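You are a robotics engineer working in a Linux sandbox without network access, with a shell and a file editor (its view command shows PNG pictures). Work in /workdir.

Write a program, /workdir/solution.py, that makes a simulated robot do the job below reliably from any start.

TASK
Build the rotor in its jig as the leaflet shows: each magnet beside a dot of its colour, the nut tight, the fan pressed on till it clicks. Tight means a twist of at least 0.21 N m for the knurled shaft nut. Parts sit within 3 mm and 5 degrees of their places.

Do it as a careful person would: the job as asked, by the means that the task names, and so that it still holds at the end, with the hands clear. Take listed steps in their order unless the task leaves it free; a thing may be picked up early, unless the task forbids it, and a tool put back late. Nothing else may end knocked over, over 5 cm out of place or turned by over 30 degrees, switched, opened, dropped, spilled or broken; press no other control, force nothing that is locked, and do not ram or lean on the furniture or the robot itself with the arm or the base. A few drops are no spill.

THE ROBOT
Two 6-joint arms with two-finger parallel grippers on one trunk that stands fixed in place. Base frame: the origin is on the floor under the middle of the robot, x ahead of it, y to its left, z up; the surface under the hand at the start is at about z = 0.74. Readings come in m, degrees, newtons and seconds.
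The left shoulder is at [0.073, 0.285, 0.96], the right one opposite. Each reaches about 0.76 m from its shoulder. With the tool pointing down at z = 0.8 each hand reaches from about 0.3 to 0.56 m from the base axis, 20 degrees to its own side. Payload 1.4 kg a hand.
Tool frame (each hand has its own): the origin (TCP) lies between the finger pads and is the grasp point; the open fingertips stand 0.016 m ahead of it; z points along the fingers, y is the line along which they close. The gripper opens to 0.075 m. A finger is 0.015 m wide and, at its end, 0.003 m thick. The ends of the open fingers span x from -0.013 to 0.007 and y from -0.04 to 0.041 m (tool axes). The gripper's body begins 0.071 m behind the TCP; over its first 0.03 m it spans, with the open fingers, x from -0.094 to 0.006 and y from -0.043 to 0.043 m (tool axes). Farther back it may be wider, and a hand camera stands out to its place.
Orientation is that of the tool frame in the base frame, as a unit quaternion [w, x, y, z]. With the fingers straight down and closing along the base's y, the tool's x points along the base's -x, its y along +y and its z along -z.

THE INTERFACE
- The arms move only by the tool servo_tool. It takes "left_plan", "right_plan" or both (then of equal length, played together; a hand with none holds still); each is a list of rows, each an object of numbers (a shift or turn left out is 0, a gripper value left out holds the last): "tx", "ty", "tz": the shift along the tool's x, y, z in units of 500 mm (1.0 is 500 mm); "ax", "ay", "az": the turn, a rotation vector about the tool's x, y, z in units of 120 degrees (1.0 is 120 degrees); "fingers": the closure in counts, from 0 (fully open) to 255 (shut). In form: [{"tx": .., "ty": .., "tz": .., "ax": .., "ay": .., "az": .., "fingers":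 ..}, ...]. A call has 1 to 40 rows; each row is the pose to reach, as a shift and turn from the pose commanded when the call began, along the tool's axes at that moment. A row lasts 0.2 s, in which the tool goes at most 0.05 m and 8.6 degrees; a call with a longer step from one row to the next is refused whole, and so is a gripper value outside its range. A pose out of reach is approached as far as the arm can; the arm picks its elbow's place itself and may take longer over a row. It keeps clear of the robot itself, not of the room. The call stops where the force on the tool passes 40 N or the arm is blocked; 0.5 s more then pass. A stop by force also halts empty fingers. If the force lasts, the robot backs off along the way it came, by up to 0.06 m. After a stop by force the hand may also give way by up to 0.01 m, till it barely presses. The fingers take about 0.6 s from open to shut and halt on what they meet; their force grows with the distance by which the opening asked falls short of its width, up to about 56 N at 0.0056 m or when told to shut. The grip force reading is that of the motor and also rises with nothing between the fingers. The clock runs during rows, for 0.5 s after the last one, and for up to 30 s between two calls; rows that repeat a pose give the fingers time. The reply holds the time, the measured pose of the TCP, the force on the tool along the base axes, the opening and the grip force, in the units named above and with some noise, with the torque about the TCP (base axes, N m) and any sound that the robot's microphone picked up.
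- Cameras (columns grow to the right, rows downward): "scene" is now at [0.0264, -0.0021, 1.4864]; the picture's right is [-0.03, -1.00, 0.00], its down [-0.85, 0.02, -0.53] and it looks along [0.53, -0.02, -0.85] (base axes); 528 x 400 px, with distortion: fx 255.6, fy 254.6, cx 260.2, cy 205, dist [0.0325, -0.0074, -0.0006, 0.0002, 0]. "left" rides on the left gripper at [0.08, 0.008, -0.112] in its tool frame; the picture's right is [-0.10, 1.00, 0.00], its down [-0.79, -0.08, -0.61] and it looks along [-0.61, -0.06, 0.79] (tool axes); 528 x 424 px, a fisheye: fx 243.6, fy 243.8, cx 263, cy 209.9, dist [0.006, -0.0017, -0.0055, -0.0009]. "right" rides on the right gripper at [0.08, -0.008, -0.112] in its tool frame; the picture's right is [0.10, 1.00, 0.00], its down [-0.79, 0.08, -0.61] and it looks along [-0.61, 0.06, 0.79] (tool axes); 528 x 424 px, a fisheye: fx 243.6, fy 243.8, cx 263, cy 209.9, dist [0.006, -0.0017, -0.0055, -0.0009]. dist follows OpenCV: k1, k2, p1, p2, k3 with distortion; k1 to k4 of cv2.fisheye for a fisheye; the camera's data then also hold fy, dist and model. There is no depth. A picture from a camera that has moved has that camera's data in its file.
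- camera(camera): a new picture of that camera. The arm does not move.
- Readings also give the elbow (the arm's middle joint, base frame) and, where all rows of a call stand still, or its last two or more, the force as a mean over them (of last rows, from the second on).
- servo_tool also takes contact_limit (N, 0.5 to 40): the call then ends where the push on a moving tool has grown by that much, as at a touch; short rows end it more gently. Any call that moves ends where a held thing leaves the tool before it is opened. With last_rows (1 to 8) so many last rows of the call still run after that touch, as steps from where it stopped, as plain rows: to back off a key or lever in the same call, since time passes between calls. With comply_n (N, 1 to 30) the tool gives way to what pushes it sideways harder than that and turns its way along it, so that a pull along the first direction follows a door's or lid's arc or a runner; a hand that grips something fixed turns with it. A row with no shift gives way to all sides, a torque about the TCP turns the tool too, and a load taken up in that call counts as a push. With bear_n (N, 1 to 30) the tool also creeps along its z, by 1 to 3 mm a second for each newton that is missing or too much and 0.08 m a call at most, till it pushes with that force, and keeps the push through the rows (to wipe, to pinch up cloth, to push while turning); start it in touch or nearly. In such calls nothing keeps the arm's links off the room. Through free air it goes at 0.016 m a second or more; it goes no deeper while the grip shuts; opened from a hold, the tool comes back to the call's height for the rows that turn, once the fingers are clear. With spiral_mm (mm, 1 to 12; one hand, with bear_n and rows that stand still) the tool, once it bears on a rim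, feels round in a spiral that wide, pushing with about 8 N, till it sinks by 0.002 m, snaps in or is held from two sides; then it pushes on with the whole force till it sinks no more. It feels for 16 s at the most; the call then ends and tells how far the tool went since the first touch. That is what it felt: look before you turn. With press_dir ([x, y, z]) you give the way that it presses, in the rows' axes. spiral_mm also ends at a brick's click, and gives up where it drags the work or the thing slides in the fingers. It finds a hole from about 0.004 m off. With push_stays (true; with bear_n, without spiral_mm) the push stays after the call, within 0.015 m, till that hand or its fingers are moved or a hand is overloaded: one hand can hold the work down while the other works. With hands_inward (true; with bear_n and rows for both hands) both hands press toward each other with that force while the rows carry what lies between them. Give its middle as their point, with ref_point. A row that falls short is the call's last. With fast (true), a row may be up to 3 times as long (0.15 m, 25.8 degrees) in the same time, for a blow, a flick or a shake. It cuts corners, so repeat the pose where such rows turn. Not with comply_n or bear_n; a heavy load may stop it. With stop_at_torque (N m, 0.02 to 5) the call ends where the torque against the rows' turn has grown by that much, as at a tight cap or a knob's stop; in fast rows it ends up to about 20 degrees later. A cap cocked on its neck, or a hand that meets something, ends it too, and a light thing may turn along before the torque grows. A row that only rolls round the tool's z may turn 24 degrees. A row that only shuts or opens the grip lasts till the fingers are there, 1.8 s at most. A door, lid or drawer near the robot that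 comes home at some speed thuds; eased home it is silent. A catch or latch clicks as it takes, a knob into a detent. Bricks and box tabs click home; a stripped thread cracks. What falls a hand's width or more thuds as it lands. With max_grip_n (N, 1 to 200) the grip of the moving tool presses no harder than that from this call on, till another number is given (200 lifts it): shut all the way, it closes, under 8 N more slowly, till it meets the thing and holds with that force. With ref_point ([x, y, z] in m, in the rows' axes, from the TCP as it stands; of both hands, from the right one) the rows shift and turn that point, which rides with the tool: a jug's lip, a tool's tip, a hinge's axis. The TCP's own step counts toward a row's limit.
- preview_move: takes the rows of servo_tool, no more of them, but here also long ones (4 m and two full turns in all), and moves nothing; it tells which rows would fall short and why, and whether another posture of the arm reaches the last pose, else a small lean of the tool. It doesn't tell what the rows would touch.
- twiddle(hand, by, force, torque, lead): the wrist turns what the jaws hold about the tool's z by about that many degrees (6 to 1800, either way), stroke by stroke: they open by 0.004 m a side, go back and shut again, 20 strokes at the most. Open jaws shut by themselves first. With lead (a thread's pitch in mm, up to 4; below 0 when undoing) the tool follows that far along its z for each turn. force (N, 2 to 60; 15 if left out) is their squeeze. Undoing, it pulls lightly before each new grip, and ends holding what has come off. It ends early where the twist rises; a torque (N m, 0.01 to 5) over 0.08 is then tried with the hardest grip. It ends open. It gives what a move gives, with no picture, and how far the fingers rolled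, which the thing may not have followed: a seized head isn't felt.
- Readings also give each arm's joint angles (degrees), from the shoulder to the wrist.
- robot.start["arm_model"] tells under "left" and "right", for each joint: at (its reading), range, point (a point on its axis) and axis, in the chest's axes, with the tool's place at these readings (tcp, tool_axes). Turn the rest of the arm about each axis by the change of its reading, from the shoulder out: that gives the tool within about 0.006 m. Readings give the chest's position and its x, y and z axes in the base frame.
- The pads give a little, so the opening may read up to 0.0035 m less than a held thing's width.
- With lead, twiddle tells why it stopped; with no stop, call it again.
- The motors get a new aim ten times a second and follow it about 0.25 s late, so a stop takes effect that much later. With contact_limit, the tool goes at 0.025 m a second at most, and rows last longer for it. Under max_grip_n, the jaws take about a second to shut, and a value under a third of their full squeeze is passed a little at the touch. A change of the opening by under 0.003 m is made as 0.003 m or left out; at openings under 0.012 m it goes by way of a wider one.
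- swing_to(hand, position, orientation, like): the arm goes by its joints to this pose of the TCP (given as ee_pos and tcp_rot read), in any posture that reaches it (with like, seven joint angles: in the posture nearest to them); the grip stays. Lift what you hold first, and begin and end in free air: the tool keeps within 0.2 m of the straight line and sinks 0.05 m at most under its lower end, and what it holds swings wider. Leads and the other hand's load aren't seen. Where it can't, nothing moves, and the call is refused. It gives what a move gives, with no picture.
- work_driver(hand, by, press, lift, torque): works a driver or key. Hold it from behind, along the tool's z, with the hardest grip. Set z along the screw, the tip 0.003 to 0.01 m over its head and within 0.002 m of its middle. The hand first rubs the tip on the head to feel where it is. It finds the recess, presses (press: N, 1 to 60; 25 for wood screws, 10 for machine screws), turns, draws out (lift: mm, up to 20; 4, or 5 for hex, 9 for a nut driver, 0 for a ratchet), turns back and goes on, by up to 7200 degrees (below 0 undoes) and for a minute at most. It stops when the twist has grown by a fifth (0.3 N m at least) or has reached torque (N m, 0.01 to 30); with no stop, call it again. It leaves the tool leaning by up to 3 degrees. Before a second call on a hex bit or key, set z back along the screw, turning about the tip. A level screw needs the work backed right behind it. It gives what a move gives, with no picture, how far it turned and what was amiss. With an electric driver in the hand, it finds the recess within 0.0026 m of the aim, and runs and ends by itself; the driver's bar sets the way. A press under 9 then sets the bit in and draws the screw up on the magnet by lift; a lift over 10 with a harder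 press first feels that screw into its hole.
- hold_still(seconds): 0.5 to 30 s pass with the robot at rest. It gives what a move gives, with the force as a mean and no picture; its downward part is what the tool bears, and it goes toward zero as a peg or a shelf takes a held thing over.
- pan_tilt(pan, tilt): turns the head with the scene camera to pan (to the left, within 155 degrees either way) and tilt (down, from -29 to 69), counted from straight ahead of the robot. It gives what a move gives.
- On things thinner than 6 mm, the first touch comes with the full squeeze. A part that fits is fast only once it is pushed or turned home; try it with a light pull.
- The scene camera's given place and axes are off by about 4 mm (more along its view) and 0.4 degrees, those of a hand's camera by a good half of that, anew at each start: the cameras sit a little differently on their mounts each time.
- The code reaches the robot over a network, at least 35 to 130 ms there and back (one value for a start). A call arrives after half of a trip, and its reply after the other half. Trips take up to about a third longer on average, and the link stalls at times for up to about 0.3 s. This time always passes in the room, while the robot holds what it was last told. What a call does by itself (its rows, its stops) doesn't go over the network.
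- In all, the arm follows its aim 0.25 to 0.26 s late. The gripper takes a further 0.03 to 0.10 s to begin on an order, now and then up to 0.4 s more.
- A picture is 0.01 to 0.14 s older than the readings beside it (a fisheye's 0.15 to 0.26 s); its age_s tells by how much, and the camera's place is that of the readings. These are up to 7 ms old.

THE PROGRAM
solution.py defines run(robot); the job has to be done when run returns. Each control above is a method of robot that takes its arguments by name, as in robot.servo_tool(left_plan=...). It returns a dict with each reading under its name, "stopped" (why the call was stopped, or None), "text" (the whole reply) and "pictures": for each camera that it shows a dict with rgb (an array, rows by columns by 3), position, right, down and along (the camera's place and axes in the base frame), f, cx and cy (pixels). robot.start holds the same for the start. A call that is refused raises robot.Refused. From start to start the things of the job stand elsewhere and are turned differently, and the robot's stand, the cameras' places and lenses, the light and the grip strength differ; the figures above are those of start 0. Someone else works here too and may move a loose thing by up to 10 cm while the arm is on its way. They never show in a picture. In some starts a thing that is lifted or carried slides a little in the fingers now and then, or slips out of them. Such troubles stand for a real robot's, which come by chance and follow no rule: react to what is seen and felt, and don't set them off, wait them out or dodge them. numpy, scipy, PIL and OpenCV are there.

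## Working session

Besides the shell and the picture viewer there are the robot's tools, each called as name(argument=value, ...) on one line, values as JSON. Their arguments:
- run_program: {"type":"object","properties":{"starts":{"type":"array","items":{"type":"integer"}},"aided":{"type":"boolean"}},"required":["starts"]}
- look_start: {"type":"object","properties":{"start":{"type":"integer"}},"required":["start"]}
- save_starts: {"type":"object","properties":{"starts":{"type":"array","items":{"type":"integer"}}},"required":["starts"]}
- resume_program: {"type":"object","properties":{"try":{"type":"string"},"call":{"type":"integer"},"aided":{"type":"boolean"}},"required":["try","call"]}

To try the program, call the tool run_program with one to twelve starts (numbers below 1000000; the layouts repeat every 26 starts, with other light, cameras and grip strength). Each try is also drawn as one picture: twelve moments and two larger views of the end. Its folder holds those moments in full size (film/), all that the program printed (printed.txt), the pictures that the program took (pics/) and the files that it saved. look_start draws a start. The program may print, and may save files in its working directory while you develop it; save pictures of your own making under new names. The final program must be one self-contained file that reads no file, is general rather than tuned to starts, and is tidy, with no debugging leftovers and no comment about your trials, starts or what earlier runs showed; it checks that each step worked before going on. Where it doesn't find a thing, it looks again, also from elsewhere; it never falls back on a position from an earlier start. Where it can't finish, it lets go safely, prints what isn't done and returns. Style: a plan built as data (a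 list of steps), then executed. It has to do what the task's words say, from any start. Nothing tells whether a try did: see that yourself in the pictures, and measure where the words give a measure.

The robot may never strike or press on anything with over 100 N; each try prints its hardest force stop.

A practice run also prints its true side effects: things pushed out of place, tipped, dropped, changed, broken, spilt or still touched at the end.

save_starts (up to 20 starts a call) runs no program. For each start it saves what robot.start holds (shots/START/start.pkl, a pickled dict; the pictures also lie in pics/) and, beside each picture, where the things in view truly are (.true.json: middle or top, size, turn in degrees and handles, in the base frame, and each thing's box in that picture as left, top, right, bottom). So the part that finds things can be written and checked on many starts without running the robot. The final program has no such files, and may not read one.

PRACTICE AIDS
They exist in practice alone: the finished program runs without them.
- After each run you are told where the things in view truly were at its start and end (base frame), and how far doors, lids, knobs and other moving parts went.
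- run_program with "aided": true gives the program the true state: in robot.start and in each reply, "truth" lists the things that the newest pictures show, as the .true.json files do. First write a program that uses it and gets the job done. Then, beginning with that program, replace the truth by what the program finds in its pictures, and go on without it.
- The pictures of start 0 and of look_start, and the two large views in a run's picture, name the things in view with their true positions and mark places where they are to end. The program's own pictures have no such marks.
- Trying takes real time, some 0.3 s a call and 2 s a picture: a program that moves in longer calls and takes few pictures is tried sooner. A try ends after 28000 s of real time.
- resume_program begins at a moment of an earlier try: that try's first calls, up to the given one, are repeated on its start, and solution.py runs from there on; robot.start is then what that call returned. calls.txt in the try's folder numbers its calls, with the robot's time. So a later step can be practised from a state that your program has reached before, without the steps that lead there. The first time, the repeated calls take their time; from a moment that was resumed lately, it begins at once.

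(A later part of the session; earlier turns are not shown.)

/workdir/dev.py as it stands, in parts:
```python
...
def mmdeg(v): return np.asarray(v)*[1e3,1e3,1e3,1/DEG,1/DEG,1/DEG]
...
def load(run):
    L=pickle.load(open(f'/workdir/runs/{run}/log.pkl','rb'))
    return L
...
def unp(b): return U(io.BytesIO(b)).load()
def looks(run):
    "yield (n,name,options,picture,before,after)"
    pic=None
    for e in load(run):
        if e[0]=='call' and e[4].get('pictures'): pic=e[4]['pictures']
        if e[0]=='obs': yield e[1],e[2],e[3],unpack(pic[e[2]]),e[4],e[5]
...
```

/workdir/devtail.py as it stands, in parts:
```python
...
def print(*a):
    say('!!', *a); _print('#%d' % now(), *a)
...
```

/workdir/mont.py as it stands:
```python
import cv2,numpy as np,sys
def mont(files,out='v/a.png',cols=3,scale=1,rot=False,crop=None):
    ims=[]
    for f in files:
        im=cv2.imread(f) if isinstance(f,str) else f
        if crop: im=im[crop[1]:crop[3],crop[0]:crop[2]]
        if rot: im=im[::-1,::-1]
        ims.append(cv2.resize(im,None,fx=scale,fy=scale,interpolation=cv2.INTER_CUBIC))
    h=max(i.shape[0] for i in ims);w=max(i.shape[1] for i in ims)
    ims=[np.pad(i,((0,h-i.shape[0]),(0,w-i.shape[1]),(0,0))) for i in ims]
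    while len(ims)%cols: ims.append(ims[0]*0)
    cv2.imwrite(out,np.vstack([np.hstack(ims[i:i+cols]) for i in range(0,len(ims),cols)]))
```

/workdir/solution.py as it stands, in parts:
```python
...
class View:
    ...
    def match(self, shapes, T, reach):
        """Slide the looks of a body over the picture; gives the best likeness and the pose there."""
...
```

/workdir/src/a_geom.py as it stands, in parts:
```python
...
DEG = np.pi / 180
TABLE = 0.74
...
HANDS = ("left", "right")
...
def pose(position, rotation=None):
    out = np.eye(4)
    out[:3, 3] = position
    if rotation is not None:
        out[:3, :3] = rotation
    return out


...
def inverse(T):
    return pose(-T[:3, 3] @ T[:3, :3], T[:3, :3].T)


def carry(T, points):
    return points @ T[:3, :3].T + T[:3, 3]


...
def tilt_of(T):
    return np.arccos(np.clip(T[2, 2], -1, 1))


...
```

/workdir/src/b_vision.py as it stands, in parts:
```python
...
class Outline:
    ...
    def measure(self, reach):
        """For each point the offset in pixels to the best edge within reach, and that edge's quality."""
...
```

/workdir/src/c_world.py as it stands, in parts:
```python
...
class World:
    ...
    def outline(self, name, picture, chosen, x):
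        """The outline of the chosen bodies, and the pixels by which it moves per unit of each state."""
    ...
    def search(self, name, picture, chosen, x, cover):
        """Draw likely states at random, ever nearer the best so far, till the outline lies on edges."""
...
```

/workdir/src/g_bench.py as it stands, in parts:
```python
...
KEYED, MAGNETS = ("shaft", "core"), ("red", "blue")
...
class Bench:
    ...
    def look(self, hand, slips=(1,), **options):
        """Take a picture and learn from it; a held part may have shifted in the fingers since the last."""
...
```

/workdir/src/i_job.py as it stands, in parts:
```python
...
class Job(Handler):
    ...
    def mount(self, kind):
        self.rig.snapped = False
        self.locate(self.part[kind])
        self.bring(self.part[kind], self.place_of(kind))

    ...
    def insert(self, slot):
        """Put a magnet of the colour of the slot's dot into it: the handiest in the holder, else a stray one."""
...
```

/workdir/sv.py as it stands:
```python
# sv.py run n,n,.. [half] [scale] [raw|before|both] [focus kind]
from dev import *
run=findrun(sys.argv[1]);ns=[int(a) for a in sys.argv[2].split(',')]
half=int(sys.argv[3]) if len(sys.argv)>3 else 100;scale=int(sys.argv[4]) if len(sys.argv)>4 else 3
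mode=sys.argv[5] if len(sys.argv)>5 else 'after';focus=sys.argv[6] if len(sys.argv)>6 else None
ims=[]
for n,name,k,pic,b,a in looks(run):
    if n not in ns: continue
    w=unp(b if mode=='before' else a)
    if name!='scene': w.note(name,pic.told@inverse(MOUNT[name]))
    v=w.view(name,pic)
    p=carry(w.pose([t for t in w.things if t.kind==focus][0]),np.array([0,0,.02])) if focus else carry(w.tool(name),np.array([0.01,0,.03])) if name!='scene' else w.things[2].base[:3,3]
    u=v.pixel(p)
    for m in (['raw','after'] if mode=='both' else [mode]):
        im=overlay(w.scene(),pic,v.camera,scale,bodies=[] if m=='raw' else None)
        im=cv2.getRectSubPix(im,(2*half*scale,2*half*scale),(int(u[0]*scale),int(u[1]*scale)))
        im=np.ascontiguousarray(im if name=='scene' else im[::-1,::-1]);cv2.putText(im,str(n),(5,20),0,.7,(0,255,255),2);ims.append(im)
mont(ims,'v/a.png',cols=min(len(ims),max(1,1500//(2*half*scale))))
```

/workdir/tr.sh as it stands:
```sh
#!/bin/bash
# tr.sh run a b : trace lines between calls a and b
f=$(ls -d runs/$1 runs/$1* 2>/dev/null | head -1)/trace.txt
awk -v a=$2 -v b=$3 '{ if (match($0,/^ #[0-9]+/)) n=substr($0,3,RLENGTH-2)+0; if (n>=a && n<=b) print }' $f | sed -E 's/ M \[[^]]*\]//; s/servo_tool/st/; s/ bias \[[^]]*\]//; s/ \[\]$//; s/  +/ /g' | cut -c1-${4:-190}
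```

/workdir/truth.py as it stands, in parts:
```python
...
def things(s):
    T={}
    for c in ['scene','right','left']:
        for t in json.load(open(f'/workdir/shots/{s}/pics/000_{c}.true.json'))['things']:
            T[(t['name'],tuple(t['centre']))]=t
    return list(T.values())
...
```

```bash
cd /workdir && ./tr.sh 036_start2 302 335 150 | grep -v settle; ./tr.sh 036_start6 565 600 150| grep -v settle
```

```text
 #304 look r [ 0.5 -0. 0.9] ho98 ji88 fa100 ri98 nu90 ro68
located holder (456.1 -28.6 0.4) tilt 0.4,0.7 yaw -55.2 TRUE (454 -22 0) tilt 0 yaw 36 
magnets ['red', 'blue', 'red', 'blue']
way red 4.5 left cost 4.5 w5 pitch 38 direct
 #307 st l 200 F [1.0, 0.3, -0.6] w 18.9 g 0.0
 #311 look l [-0.2 -0.3 -0.3] ho96 ji54 fa96 nu87 ro38 re71 bl85 re70 bl53
 #313 look l [ 1.5 2. -0.6] ho83 ji28 fa84 nu72 re68 bl88 re76 bl54
 #315 look l [ 0.2 -0.4 0.2] ho82 ji29 fa92 nu67 re71 bl92 re70 bl63
 #316 st l 50 F [0.6, 0.3, 2.0] w 3.9 g 50.2
attached red (462.6 -80.7 6.0) tilt 0.9,1.3 yaw 34.4 TRUE (462 -74 5) tilt 1 yaw 35
 #321 look l [-0.7 -1.9 0.3] ji76 st82 fa92 ri94 nu94 ro62 re92 held red [ 0.3 0.3 1.1 0.1 -0.1 -0. ]
 #324 look l [0.6 1.2 0.2] ji80 st81 fa100 ri94 nu91 ro60 re77 held red [-0.1 -0. -0. -0. 0. 0. ]
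 #328 look l [ 0.2 0.4 -0.1] ji78 st80 fa92 ri92 nu94 ro65 re88 held red [-0.1 -0. -0.1 0. 0.1 0. ]
 #330 look l [-0.6 -1.5 0.9] ji73 st77 fa92 ri95 nu97 ro52 re81 held red [-0.1 -0.1 -0.1 -0.2 0. -0.1]
 feel 83.0 (0, 0, 0) -> [ 0.4 -0.3 87.6] F [0.4, -2.1, 8.9] TRUE (548 83 86) tilt 1 yaw 121
 #332 look l [ 0. -0.7 1.6] ji75 st85 fa91 ri95 nu92 ro58 re62 held red [-0. 0.1 0.2 0.1 0. 0.1]
 feel 78.0 (0, 0, 0) -> [-0.5 -2. 88. ] F [-4.2, 1.1, 9.8] TRUE (551 83 86) tilt 1 yaw 121
 #334 look l [-0.2 -0.2 -0.5] ji79 st81 fa84 ri98 nu94 ro58 re88 held red [-0.1 -0. 0. -0. 0. 0.1]
 #565 look r [ 0. -0. -0.1] ji71 ri96 ro67 re86 held red [ 0. 0. 0. -0. 0. -0.]
 #567 look r [ 0.6 -0.3 0.7] ji76 ri95 ro61 re92 held red [-0. -0.1 -0. -0.2 0.1 0. ]
 feel 83.0 (-1.3, 0, 0) -> [-2.5 -0.2 83.4] F [1.8, 0.7, 1.1] TRUE (597 67 83) tilt 1 yaw 55
 #569 look r [0. 0. 0.8] ji74 ri93 ro54 re80 held red [-0. -0. -0. -0.1 0.1 -0. ]
 feel 78.0 (-1.3, 0, 0) -> [-2.3 -0.3 79.4] F [-1.8, -1.7, 1.9] TRUE (597 67 79) tilt 1 yaw 55
 #571 look r [ 1.2 -2.4 -0.8] ji68 ri93 ro40 held red [-0. -0.1 -0. -0.1 0.1 -0. ]
 feel 70.0 (0, 0, 0) -> [-1.8 -0.7 70.4] F [-5.7, -4.5, 0.9] TRUE (598 67 70) tilt 1 yaw 55
 #573 st r 200 F [1.5, 0.6, 0.7] w 21.8 g 0.1
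 #579 look l [-0.4 -0.7 1.2] ho100 ji76 st95 fa100 nu96 ro62 bl75
stands out 4 0.0
==== step 8 put a magnet into slot 6 call 579 t 831.2 real 18:43:25
 #582 st r 200 F [0.7, -0.1, -0.3] w 74.8 g 0.1
 #585 look r [-0.3 0.2 1. ] ho99 ji83 st93 fa92 ri100 nu93 ro70
located holder (461.0 -36.3 0.6) tilt 0.2,0.3 yaw -58.8 TRUE (459 -37 0) tilt 0 yaw 32 
magnets ['blue']
way blue 5.2 left cost 5.2 w5 pitch 43 direct
 #588 st l 200 F [-1.3, -0.1, 0.6] w 19.6 g 0.0
 #591 look l [0.2 0.1 0.4] ho96 ji85 fa92 nu89 ro43 bl68
 #593 look l [ 0.6 0.7 -0.6] ho94 ji50 fa93 nu93 ro37 bl42
 #596 look l [-0.4 -0.2 -0.5] ho95 ji47 fa89 nu90 ro38 bl67
 #597 st l 50 F [-0.2, 0.9, 0.0] w 4.1 g 52.2
attached blue (505.4 -64.0 5.6) tilt 0.4,0.7 yaw 32.1 TRUE (504 -64 5) tilt 0 yaw 32
```

```bash
cd /workdir && python3 sv.py 036_start2 315,321,330 42 6 both && cp v/a.png v/a1.png && python3 sv.py 036_start6 596,601,603 42 6 both; ./tr.sh 036_start6 597 610 150 | grep look;  python3 -c "
import cv2,numpy as np
a=cv2.imread('v/a1.png');print(a.shape)"
```

```text
 #602 look l [-0.9 -1.7 0.1] ji75 st91 fa88 ri100 nu90 ro63 bl85 held blue [ 0.1 -0. 0.4 0. 0. 0.1]
 #607 look l [-0.2 -0.2 -1.1] ji75 st91 fa100 ri100 nu85 ro67 bl81 held blue [0.1 0. 0.3 0. 0. 0. ]
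(1512, 1008, 3)
```

View /workdir/v/a1.png

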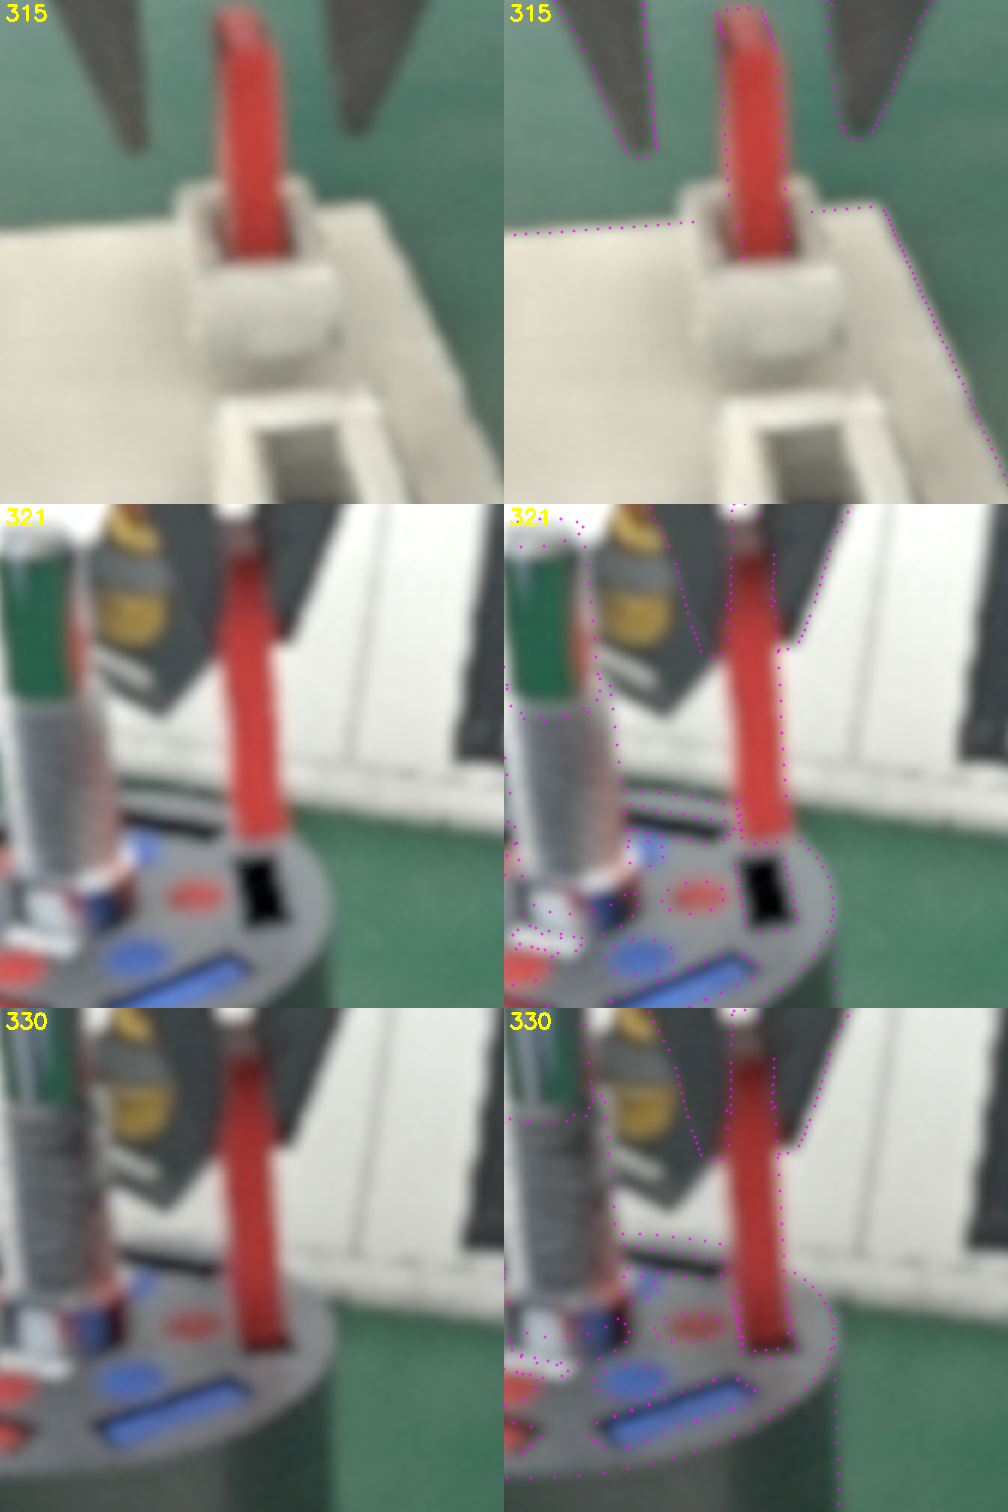

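```bash
cd /workdir && cat > t32.py <<'EOF'
from dev import *
P=[]
for run in sorted(glob.glob('runs/%s*'%sys.argv[1])):
    run=run[5:];out=[];pl=[]
    obs=[e for e in load(run) if e[0]=='obs' and e[2]!='scene']
    for e in obs[4:]:
        w=unp(e[5]);pl.append(w.mean[w.play[e[2]]]/DEG)
        if e[1]<330: w1=w
    w=w1
    for t in w.things:
        if t.kind in('holder','jig','stand','rotor','fan'): T=w.pose(t);out.append('%s %.1f,%.1f'%(t.kind[:2],(T[2,3]-TABLE)*1e3,tilt_of(T)/DEG))
    print(run[4:],*out,'play',np.sqrt(np.mean(np.square(pl),0)).round(2),'mount',*[mmdeg(w.mean[w.mount[h]]).round(1) for h in HANDS])
EOF
python3 t32.py 036; cat t22.py
```

```text
start1 ho 0.5,0.5 ji 0.3,0.2 st -0.1,0.3 fa 0.1,0.1 ro -0.1,0.3 play [0.11 0.07 0.06 0.09 0.13 0.12] mount [ 1.  -2.1  2.6  0.1 -0.1  0.2] [ 3.2  0.9 -2.7 -0.2  0.2 -0.2]
start10 ho 0.0,0.2 ji 0.0,0.1 st 0.1,0.4 fa 0.0,0.1 ro 0.1,0.8 play [0.1  0.07 0.04 0.06 0.08 0.06] mount [-0.4  0.9  0.9  0.1  0.2  0. ] [ 1.7 -0.6 -2.9 -0.   0.3 -0. ]
start11 ho 0.0,0.1 ji 0.1,0.1 st 0.1,0.3 fa 0.0,0.0 ro 0.4,1.7 play [0.19 0.16 0.11 0.13 0.18 0.19] mount [-3.5  0.3  1.3 -0.  -0.1  0. ] [-2.7  0.3 -0.8 -0.3  0.6 -0.2]
start18 ho 0.2,0.4 ji 0.1,0.1 st -0.0,0.3 fa -0.1,0.1 ro -0.6,0.5 play [0.11 0.08 0.06 0.06 0.12 0.13] mount [ 0.8  0.8 -1.4 -0.3  0.2 -0.1] [ 2.4 -0.3 -1.5 -0.1 -0.2 -0. ]
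start19 ho 0.4,0.2 ji 0.2,0.2 st 0.1,0.3 fa 0.1,0.1 ro 0.3,0.3 play [0.1  0.07 0.06 0.08 0.12 0.13] mount [-1.4  0.6 -3.7  0.3 -0.   0.3] [ 2.4 -0.5 -3.2 -0.2 -0.2 -0.2]
start2 ho 0.5,0.8 ji 0.0,0.1 st -0.0,0.5 fa 0.1,0.1 ro -0.2,0.2 play [0.13 0.13 0.06 0.08 0.12 0.11] mount [ 1.4  1.2 -0.1 -0.1  0.   0.2] [-0.9  0.1  1.3 -0.1  0.4 -0. ]
start4 ho -0.2,0.2 ji 0.2,0.1 st -0.0,0.4 fa 0.1,0.2 ro 0.0,0.7 play [0.12 0.1  0.09 0.09 0.13 0.19] mount [-3.   2.5 -0.4  0.  -0.   0.1] [ 1.  -1.6 -3.9 -0.3  0.6 -0.3]
start5 ho -0.1,0.2 ji 0.3,0.2 st 0.0,0.3 fa 0.1,0.1 ro 0.5,0.5 play [0.1  0.07 0.05 0.06 0.1  0.08] mount [ 1.   1.2  3.2 -0.1  0.1  0. ] [-0.8  0.3 -1.4 -0.3  0.2 -0.1]
start6 ho 0.5,0.3 ji 0.4,0.1 st -0.1,0.4 fa 0.0,0.2 ro 0.5,1.2 play [0.12 0.1  0.06 0.07 0.11 0.12] mount [ 1.5  1.7 -2.1  0.3 -0.1  0.2] [-0.8 -1.2 -2.   0.2  0.  -0. ]
start7 ho -0.4,0.2 ji 0.2,0.1 st -0.0,0.3 fa -0.1,0.0 ro 0.4,0.5 play [0.19 0.13 0.1  0.19 0.2  0.18] mount [ 1.2 -0.2 -0.2  0.2 -0.1 -0.1] [ 1.6  1.8 -5.8 -0.1  0.6 -0.1]
start8 ho -0.0,0.3 ji 0.2,0.0 st 0.1,0.4 fa 0.1,0.1 ro 0.0,0.2 play [0.09 0.07 0.04 0.06 0.11 0.06] mount [ 1.9 -0.3 -2.7 -0.1 -0.1  0.1] [-2.  -2.8  1.1 -0.1  0.2 -0.1]
start9 ho 0.3,0.2 ji 0.2,0.0 st 0.1,0.4 fa 0.2,0.1 ro 0.0,0.5 play [0.1  0.07 0.05 0.07 0.12 0.12] mount [-3.7 -1.8 -0.6 -0.1 -0.2  0. ] [ 1.8 -2.2 -4.5 -0.1  0.1 -0.2]
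from dev import *
run=findrun(sys.argv[1]);ns=[int(a) for a in sys.argv[2].split(',')]
for n,name,k,pic,b,a in looks(run):
    if n not in ns: continue
    w=unp(a); 
    ks=[k for k,t in enumerate(w.things) if t.kind in sys.argv[3].split(',')]
    k=min(ks,key=lambda k:np.linalg.norm(w.pose(w.things[k])[:3,3]-carry(w.tool(name),PAD)))
    O,J=w.outline(name,pic,[k],w.mean)
    off,q=O.measure(2);off3,q3=O.measure(4)
    loc=carry(inverse(w.pose(w.things[k])),O.point)*1e3
    nl=O.normal@w.pose(w.things[k])[:3,:3]
    print(n)
    for i in range(len(off)): print(loc[i].round(1),nl[i].round(1),O.step[i].round(2),'off %.1f q %.2f | %.1f %.2f'%(off[i],q[i],off3[i],q3[i]))
```

```bash
cd /workdir && grep -l "spiral" runs/*/solution.py *.py 2>/dev/null | head; ls *.py *.md 2>/dev/null | tr '\n' ' '; python3 - <<'EOF'
import glob,re,collections
C=collections.defaultdict(list)
for f in sorted(glob.glob('runs/036*/trace.txt')):
    cur=None
    for l in open(f):
        if l.startswith('way'):
            p=l.split();cur=p[1] if p[1] not in('red','blue') else 'mag'+p[6];C[cur].append(0)
        m=re.match(r'\s+feel (\S+)',l)
        if m and float(m[1]) in (83,125.5,33.5,24): C[cur][-1]+=1
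for k in C: print(k,[c for c in C[k] if c])
EOF
./tr.sh 036_start11 318 362 170 | grep -v settle
```

```text
runs/010_start9/solution.py
runs/011_start9/solution.py
runs/012_start9/solution.py
runs/014_start9/solution.py
runs/017_start9/solution.py
anf.py anf2.py anf3.py anf4.py anf5.py anf6.py cal1.py cal2.py cal3.py cam.py dev.py devtail.py fitdims.py hid.py ja.py ja2.py kin.py kin2.py lib0.py mont.py plot.py prof.py reach.py rep.py solution.py sv.py t1.py t10.py t11.py t12.py t13.py t14.py t15.py t16.py t17.py t18.py t19.py t2.py t20.py t21.py t22.py t23.py t24.py t25.py t26.py t27.py t28.py t29.py t3.py t30.py t31.py t32.py t4.py t5.py t6.py t7.py t8.py t9.py tab.py truth.py vis.py x1.py x2.py x3.py x4.py x5.py x6.py x7.py x8.py x9.py shaft [1, 1, 1, 1, 1, 1, 1, 2, 1, 1, 1, 1, 1, 1]
core [1, 1, 1, 1, 2, 1, 1, 1, 1, 1, 1, 1]
magw16 [1, 1, 1, 5, 2, 1, 1, 1, 1, 1, 8, 1, 1, 1, 1, 1, 1, 1, 2, 1, 1, 2, 1, 1, 1, 1, 7, 3, 1, 1, 2, 1, 1, 1, 1, 1]
magw5 [1, 1, 1, 1, 2, 1, 4, 2, 1, 10, 3, 1, 1, 3, 10, 3, 3, 1, 3, 2, 7, 1, 1, 10, 10, 1, 1, 1, 1, 1, 1, 1, 1]
ring [1, 1, 1, 1, 1, 1, 1, 1, 1]
nut [1, 1, 1, 1, 1, 1, 1, 1, 1]
fan [1, 1, 3, 1, 1, 1, 1, 2, 1]
 #318 look l [-0.6 0.5 -1.6] ho94 ji40 fa80 nu90 ro60 bl53 held blue [-0. 0.5 0.3 0.5 0. -0. ]
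 #327 look l [-0.3 -0.8 0.2] ho91 ji42 fa88 nu87 ro66 bl52 held blue [-0. 0.4 0.1 0.4 0. -0. ]
 #336 st l F [-3.5, 4.9, 14.9] w 4.1 g 50.1
 #337 look l [0.2 0.2 1.9] ji42 fa84 nu90 ro62 bl32 held blue [ 0. -0. 0. -0. -0. 0.]
 feel 83.0 (-1.3, 0, 0) -> [ 1.9 -1.5 92.7] F [-3.5, 4.9, 14.9] TRUE (510 85 86) tilt 12 yaw 8
 #338 st l F [-3.9, 5.5, 18.7] w 4.1 g 50.1
 #339 look l [0.1 0.2 0.7] ji42 fa80 nu90 ro61 bl34 held blue [ 0. 0.2 0.1 0.3 -0. -0.1]
 feel 78.0 (-1.3, 0, 0) -> [ 2.2 -2.2 92.8] F [-3.9, 5.5, 18.7] TRUE (511 84 86) tilt 13 yaw 8
 #341 look l [-1.1 -0.1 -1.5] ji40 fa80 nu86 ro61 bl45 held blue [-0. 0.2 0.1 0.3 -0.1 0.1]
 #341 look l [-0. -0.1 -0.1] ji39 fa84 nu86 ro62 bl42 held blue [ 0.1 0.5 0.1 0.6 -0.3 -0.1]
 #341 look l [-0. -0. -0.] ji39 fa80 nu86 ro64 bl38 held blue [ 0.2 -0.3 -0.2 2.1 0.1 -0.4]
 #351 look l [0.2 0.4 1.5] ji39 fa96 nu90 ro57 bl27 held blue [ 0. -0. 0. -0. -0. 0.]
 feel 83.0 (1.3, 0, 0) -> [ 2.5 -2.5 92.4] F [-0.4, 4.2, 12.0] TRUE (511 83 86) tilt 15 yaw 7
 #352 st l F [-1.1, 7.1, 17.3] w 4.1 g 50.4
 #353 look l [0.4 0.3 0.8] ji39 fa92 nu90 ro59 bl29 held blue [ 0. -0. 0. -0. -0. 0.]
 feel 78.0 (1.3, 0, 0) -> [ 3. -4.1 92.2] F [-1.1, 7.1, 17.3] TRUE (511 81 86) tilt 15 yaw 7
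 #355 look l [-0.7 -0.4 -1.2] ji40 fa88 nu86 ro58 bl34 held blue [-0.2 0.8 0.1 1.3 -0.2 -0.3]
 #355 look l [-0. -0.1 -0.2] ji41 fa96 nu86 ro59 bl30 held blue [-0. -0. -0. 0. 0. 0.]
 #355 look l [-0. -0. -0.1] ji41 fa96 nu86 ro60 bl44 held blue [ -0. -9. -0.1 -25.9 -2.7 -2.5]
 #357 look l [-0.8 -0.8 0.1] ho100 ji37 fa88 nu92 ro71 bl67 bl91 held blue [ 0.2 0.2 0.2 -0.2 0.8 2.1]
```

```bash
cd /workdir && ./tr.sh 036_start11 262 316 170 | grep -v settle; python3 sv.py 036_start11 283,288,293,299,303,306,309,311 45 4 after
```

```text
 #264 look r [0.2 0.6 1.5] ho100 ji84 st90 fa79 nu93 ro68
located holder (443.6 -100.4 -0.2) tilt -0.1,0.2 yaw -74.1 TRUE (433 -105 0) tilt 0 yaw 16 
magnets ['blue', 'red', 'blue']
way blue 4.5 left cost 4.5 w5 pitch 38 direct
 #267 st l 200 F [0.7, -0.3, -0.3] w 19.4 g 0.0
 #271 look l [-1. -1.4 1. ] ho88 fa87 bl68 re84 bl75
 #273 look l [-0.4 -0.4 -0. ] ho69 fa61 bl66 re86 bl57
 #279 look l [-0.7 -0.2 -0.7] ho64 fa61 bl60 re93 bl68
 #280 st l 50 F [-0.9, 0.3, 0.2] w 4.1 g 49.9
attached blue (420.0 -106.9 4.8) tilt -0.1,0.4 yaw 16.6 TRUE (409 -111 5) tilt 0 yaw 17
 #285 look l [-0.6 0.6 0.6] ho94 ji37 fa88 nu91 ro68 bl37 bl66 held blue [-0.1 -0.2 0.8 -0.1 0. 0. ]
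 #285 look l [-0. 0.1 0.1] ho94 ji40 fa80 nu91 ro68 bl32 bl66 held blue [ 0. -0. -0. 0. -0. -0.]
 #285 look l [-0. 0.1 0. ] ho94 ji40 fa76 nu91 ro67 bl50 bl66 held blue [-0.9 3. 1.2 5.3 1.4 -7.6]
 #287 look l [-0.7 -0.6 -0.4] ho100 ji37 fa88 nu94 ro70 bl71 re100 held blue [-0.6 5.6 2.5 2.5 -0.5 1.3]
 #291 look l [-0.5 -0.7 0.4] ho94 ji37 fa96 nu89 ro65 bl66 held blue [-0.2 2.1 0.8 0.8 -0.1 0.2]
 #294 look l [ 0.6 1. -0.3] ho88 ji42 fa68 nu89 ro63 bl64 held blue [-0.1 1.2 0.4 0.2 -0.1 0.1]
 #300 look l [0.6 1.3 1.4] ho100 ji37 fa88 nu87 ro57 bl64 held blue [-0.1 1. 0.3 0.2 -0. 0.1]
 feel 83.0 (0, 0, 0) -> [ 0.2 0.5 90.8] F [0.0, 3.6, 10.1] TRUE (509 92 85) tilt 9 yaw 10
 #301 st l F [-4.7, 7.7, 15.6] w 4.1 g 49.8
 #302 look l [0.4 0.7 1.6] ho100 ji34 fa80 nu87 ro59 bl60 held blue [-0.1 0.8 0.3 0.4 -0.1 0.1]
 feel 78.0 (0, 0, 0) -> [ 0. 0.9 91.3] F [-4.7, 7.7, 15.6] TRUE (509 90 85) tilt 9 yaw 11
 #304 look l [-0.7 -0.2 -1.2] ho94 ji33 fa96 nu90 ro63 bl69 held blue [-0. 0.7 0.3 0.5 0. 0.1]
 #314 look l [ 0.1 -0.1 1.9] ho93 ji41 fa73 nu87 ro60 bl59 held blue [-0.1 0.8 0.3 0.5 0.1 0. ]
 feel 83.0 (0, 0, 0) -> [ 1.4 -1.3 92.6] F [-1.4, 4.2, 14.1] TRUE (510 87 86) tilt 9 yaw 9
 #315 st l F [-3.3, 5.9, 18.9] w 4.1 g 50.6
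 #316 look l [ 0.3 -0.3 1.4] ji39 fa96 nu92 ro62 bl55 held blue [-0. 0.6 0.2 0.5 0. 0. ]
 feel 78.0 (0, 0, 0) -> [ 1.8 -2.1 92.7] F [-3.3, 5.9, 18.9] TRUE (511 85 86) tilt 10 yaw 9Traceback (most recent call last):
  File "/workdir/sv.py", line 18, in <module>
    mont(ims,'v/a.png',cols=min(len(ims),max(1,1500//(2*half*scale))))
    ~~~~^^^^^^^^^^^^^^^^^^^^^^^^^^^^^^^^^^^^^^^^^^^^^^^^^^^^^^^^^^^^^^
  File "/workdir/mont.py", line 9, in mont
    h=max(i.shape[0] for i in ims);w=max(i.shape[1] for i in ims)
ValueError: max() iterable argument is empty
```

```bash
cd /workdir && cat > t33.py <<'EOF'
# look for slides: true part relative to the read tool between grip and first look at the work
from dev import *
NAMES = {'shaft': 'collared', 'core': 'core', 'ring': 'ring', 'nut': 'nut', 'fan': 'fan', 'red': 'red m', 'blue': 'blue m'}
for run in sorted(glob.glob('runs/%s*'%sys.argv[1])):
    run=run[5:];L=load(run);calls={e[1]:e for e in L if e[0]=='call'};out=[];held=None
    for e in L:
        if e[0]=='aim':
            if e[5] and not held: held=(e[5],e[2],e[1]-1);seq=[]
            if held and not e[5] and e[2]==held[1]:
                d=np.array([s[1] for s in seq]);j=np.abs(np.diff(d[:,2])).argmax() if len(d)>1 else 0
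                if len(d)>1 and (abs(d[j+1,2]-d[j,2])>2.6 or d[:,3].max()>3 or d[:,4].min()<0.8*d[0,4]): out.append('%s #%d dz %.1f tilt %d g %d..%d'%(held[0],seq[j+1][0],d[j+1,2]-d[j,2],d[:,3].max(),d[:,4].min(),d[0,4]))
                held=None
        if e[0]=='obs' and held and not seq[-1][2]: seq[-1][2]=True
        if held and e[0]=='aim' and e[5] and not(seq and seq[-1][2]):
            for n in ([held[2]] if not seq else [])+[e[1]]:
                r=calls[n][4];p=np.array(r[held[1]+'_ee_pos']);C=[t for t in r.get('truth') or [] if NAMES[held[0]] in t['name']]
                if C and r[held[1]+'_width']>.002:
                    t=min(C,key=lambda t:np.linalg.norm(t['centre']-p));seq.append([n,np.r_[(t['centre']-p)*1e3,t['tilt'],r[held[1]+'_gripper_force']],False])
            if not seq: held=None
    print(run,out)
EOF
python3 t33.py 03[136]
```

```text
031_start0 ['shaft #36 dz 4.9 tilt 2 g 39..39', 'core #70 dz -2.8 tilt 2 g 51..51', 'red #193 dz -4.6 tilt 2 g 51..52', 'blue #353 dz -3.7 tilt 2 g 55..55', 'ring #391 dz -2.8 tilt 1 g 37..37']
031_start9 ['shaft #33 dz -2.8 tilt 1 g 36..37']
033_start1 ['shaft #34 dz -3.3 tilt 1 g 39..40', 'core #84 dz 3.5 tilt 2 g 49..50']
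033_start18 ['shaft #33 dz -3.7 tilt 2 g 49..50', 'core #74 dz -8.3 tilt 2 g 49..50', 'red #121 dz 3.7 tilt 1 g 49..49', 'blue #160 dz -3.4 tilt 1 g 49..49', 'red #208 dz 4.1 tilt 2 g 49..49', 'blue #247 dz 5.0 tilt 1 g 49..50', 'red #391 dz -5.9 tilt 3 g 49..50']
033_start19 ['shaft #69 dz -3.2 tilt 2 g 42..42', 'core #147 dz -4.4 tilt 1 g 48..48']
033_start3 ['shaft #71 dz 3.2 tilt 1 g 42..43', 'core #109 dz -104.9 tilt 1 g 0..49']
033_start4 ['red #168 dz 2.6 tilt 1 g 50..50', 'blue #212 dz 4.8 tilt 1 g 50..51']
033_start9 ['shaft #33 dz -2.9 tilt 1 g 39..40', 'core #76 dz -3.3 tilt 3 g 51..51']
036_start1 ['shaft #34 dz -3.2 tilt 2 g 38..38', 'core #72 dz -3.6 tilt 2 g 49..50', 'red #182 dz -3.3 tilt 1 g 55..56']
036_start10 ['red #231 dz 4.4 tilt 1 g 53..54', 'red #315 dz -2.8 tilt 6 g 53..54', 'blue #363 dz 3.8 tilt 2 g 53..54', 'fan #753 dz -3.1 tilt 1 g 31..31']
036_start11 ['shaft #36 dz 5.6 tilt 1 g 49..50', 'core #82 dz -2.9 tilt 2 g 49..49', 'blue #283 dz -6.0 tilt 2 g 49..49', 'blue #575 dz 6.7 tilt 2 g 49..49', 'ring #606 dz 4.0 tilt 1 g 39..39', 'fan #943 dz -3.9 tilt 2 g 29..29']
036_start18 ['shaft #34 dz -5.0 tilt 2 g 49..50', 'core #70 dz -8.5 tilt 3 g 49..50', 'red #121 dz 3.2 tilt 1 g 49..49', 'blue #210 dz -3.7 tilt 2 g 49..50', 'blue #379 dz -5.1 tilt 1 g 49..49']
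036_start19 ['core #118 dz -5.1 tilt 1 g 47..48', 'red #265 dz -4.3 tilt 1 g 59..60', 'ring #425 dz -2.7 tilt 1 g 33..33']
036_start2 ['core #129 dz -5.3 tilt 2 g 49..50', 'core #177 dz 5.4 tilt 2 g 49..50', 'red #227 dz 4.6 tilt 1 g 49..49', 'red #490 dz 4.4 tilt 1 g 49..50', 'blue #532 dz 4.2 tilt 1 g 49..50', 'red #574 dz 5.1 tilt 2 g 49..50']
036_start4 ['shaft #33 dz -2.7 tilt 2 g 40..41', 'red #145 dz 3.3 tilt 1 g 50..50', 'red #233 dz -7.1 tilt 1 g 50..51', 'red #317 dz 4.7 tilt 2 g 50..50', 'blue #407 dz -12.0 tilt 2 g 50..50', 'nut #501 dz 4.4 tilt 1 g 40..40']
036_start5 ['red #222 dz -4.3 tilt 1 g 49..50', 'blue #413 dz -2.9 tilt 2 g 49..50']
036_start6 ['core #72 dz -3.6 tilt 2 g 51..51', 'red #126 dz 3.8 tilt 1 g 51..52', 'blue #163 dz 2.9 tilt 1 g 51..51', 'blue #243 dz 3.5 tilt 1 g 52..52', 'red #352 dz 4.0 tilt 2 g 51..51', 'blue #760 dz 4.4 tilt 1 g 52..52']
036_start7 ['core #71 dz 9.4 tilt 3 g 50..50', 'red #122 dz 7.7 tilt 1 g 50..51', 'red #204 dz -6.8 tilt 1 g 50..51', 'blue #311 dz -2.7 tilt 3 g 50..50']
036_start8 ['core #115 dz -2.7 tilt 2 g 52..53']
036_start9 ['shaft #33 dz -3.5 tilt 1 g 39..39', 'core #77 dz -4.4 tilt 1 g 51..51']
```

```bash
cd /workdir && cat > t34.py <<'EOF'
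import glob,re,sys,numpy as np
for f in sorted(glob.glob('runs/%s*/trace.txt'%sys.argv[1])):
    acc=None;out=[]
    for l in open(f):
        if l.startswith('attached'): acc=np.zeros(6);kind=l.split()[1];n=None
        m=re.search(r'#(\d+) look.*held \w+ \[(.*)\]',l)
        if m and acc is not None: acc+=np.array(m[2].split(),float);n=n or m[1]
        if ('feel' in l or '!!' in l) and acc is not None:
            if np.linalg.norm(acc[:3])>2.2 or np.linalg.norm(acc[3:])>3: out.append('%s #%s %s'%(kind,n,acc.round(1).tolist()))
            acc=None
    print(f[5:-10],*out)
EOF
python3 t34.py 03[136]
```

```text
031_start0
031_start9
033_start1
033_start18
033_start19
033_start3 shaft #35 [3.2, 0.5, -1.4, 0.6, -2.2, 2.5]
033_start4
033_start9
036_start1
036_start10
036_start11 blue #285 [-2.0, 12.7, 6.0, 8.9, 0.7, -5.9]
036_start18 blue #212 [-1.3, -2.5, 0.5, -2.0, 1.2, -0.8]
036_start19
036_start2 shaft #36 [-3.2, 1.4, 0.2, 0.8, 1.8, -0.6] core #131 [-0.5, -0.3, -1.1, -0.4, -1.0, -4.8]
036_start4
036_start5 core #79 [0.0, 0.3, -1.2, 1.5, -0.1, 2.9]
036_start6
036_start7 blue #264 [2.0, 0.0, 0.9, 0.5, -3.8, -0.4] blue #313 [-0.2, -2.6, 3.4, -1.4, -0.7, -1.5]
036_start8
036_start9
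```

```bash
cd /workdir && python3 - <<'EOF'
import glob,re,collections,numpy as np
C=collections.Counter();pre=[]
for f in sorted(glob.glob('runs/03[136]*/trace.txt')):
    last=None
    for l in open(f):
        if l.startswith('way'):
            p=l.split();cur=p[1] if p[1] not in('red','blue') else 'mag'+p[6]
        m=re.match(r'\s+feel (\S+) \((.*?)\) -> \[(.*?)\]',l)
        if m:
            h=float(m[1]);r=np.array(m[3].split(),float)
            if h in (83,125.5,33.5): last=(h+4,r)
            elif last and h==last[0]-9:
                C[cur,'first in' if last[1][2]<last[0]-1.5 else 'first blocked','second in' if r[2]<last[0]-4.5 else 'blocked']+=1;last=None
for k in sorted(C): print(k,C[k])
EOF
python3 - <<'EOF'
import sys;sys.path.insert(0,'/workdir')
from dev import *
import collections
# outward edge residuals of magnets by edge type
S=collections.defaultdict(list)
for run in ['036_start%d'%s for s in (4,5,8,9,10,19)]:
    for n,name,k,pic,b,a in looks(run):
        if name=='scene' or n>400: continue
        w=unp(a)
        ks=[k for k,t in enumerate(w.things) if t.kind in MAGNETS and t.hand]
        if not ks: continue
        k=ks[0];T=w.pose(w.things[k]);O,J=w.outline(name,pic,[k],w.mean)
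        if len(J)<20: continue
        off,q=O.measure(2);loc=carry(inverse(T),O.point)*1e3;nl=O.normal@T[:3,:3];sgn=np.sign(((loc-[0,0,16])*nl).sum(1))
        ax=abs(nl).argmax(1)
        for i in range(3):
            v=[(off*sgn*O.distance/pic.f*1e3)[(ax==i)&(q>.15)&(sgn*nl[:,i]*s>0)] for s in (1,-1)]
            if min(map(len,v))>=3: S[w.things[k].kind,'xyz'[i]].append((np.median(v[0])+np.median(v[1]))/2)
for k in sorted(S): print(k,len(S[k]),np.percentile(S[k],[10,50,90]).round(2))
EOF
```

```text
('core', 'first blocked', 'second in') 1
('core', 'first in', 'blocked') 1
('core', 'first in', 'second in') 17
('fan', 'first blocked', 'blocked') 3
('fan', 'first blocked', 'second in') 1
('fan', 'first in', 'second in') 8
('magw16', 'first blocked', 'blocked') 14
('magw16', 'first blocked', 'second in') 4
('magw16', 'first in', 'blocked') 3
('magw16', 'first in', 'second in') 43
('magw5', 'first blocked', 'blocked') 43
('magw5', 'first blocked', 'second in') 3
('magw5', 'first in', 'blocked') 13
('magw5', 'first in', 'second in') 30
('nut', 'first in', 'second in') 10
('ring', 'first blocked', 'second in') 1
('ring', 'first in', 'second in') 9
('shaft', 'first blocked', 'blocked') 5
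('shaft', 'first blocked', 'second in') 2
('shaft', 'first in', 'blocked') 1
('shaft', 'first in', 'second in') 18
('blue', 'x') 29 [0.1  0.22 0.32]
('blue', 'y') 29 [0.05 0.17 0.25]
('blue', 'z') 14 [-0.46 -0.23 -0.08]
('red', 'x') 61 [0.09 0.22 0.3 ]
('red', 'y') 32 [0.08 0.17 0.25]
('red', 'z') 18 [-0.78 -0.5  -0.34]
```

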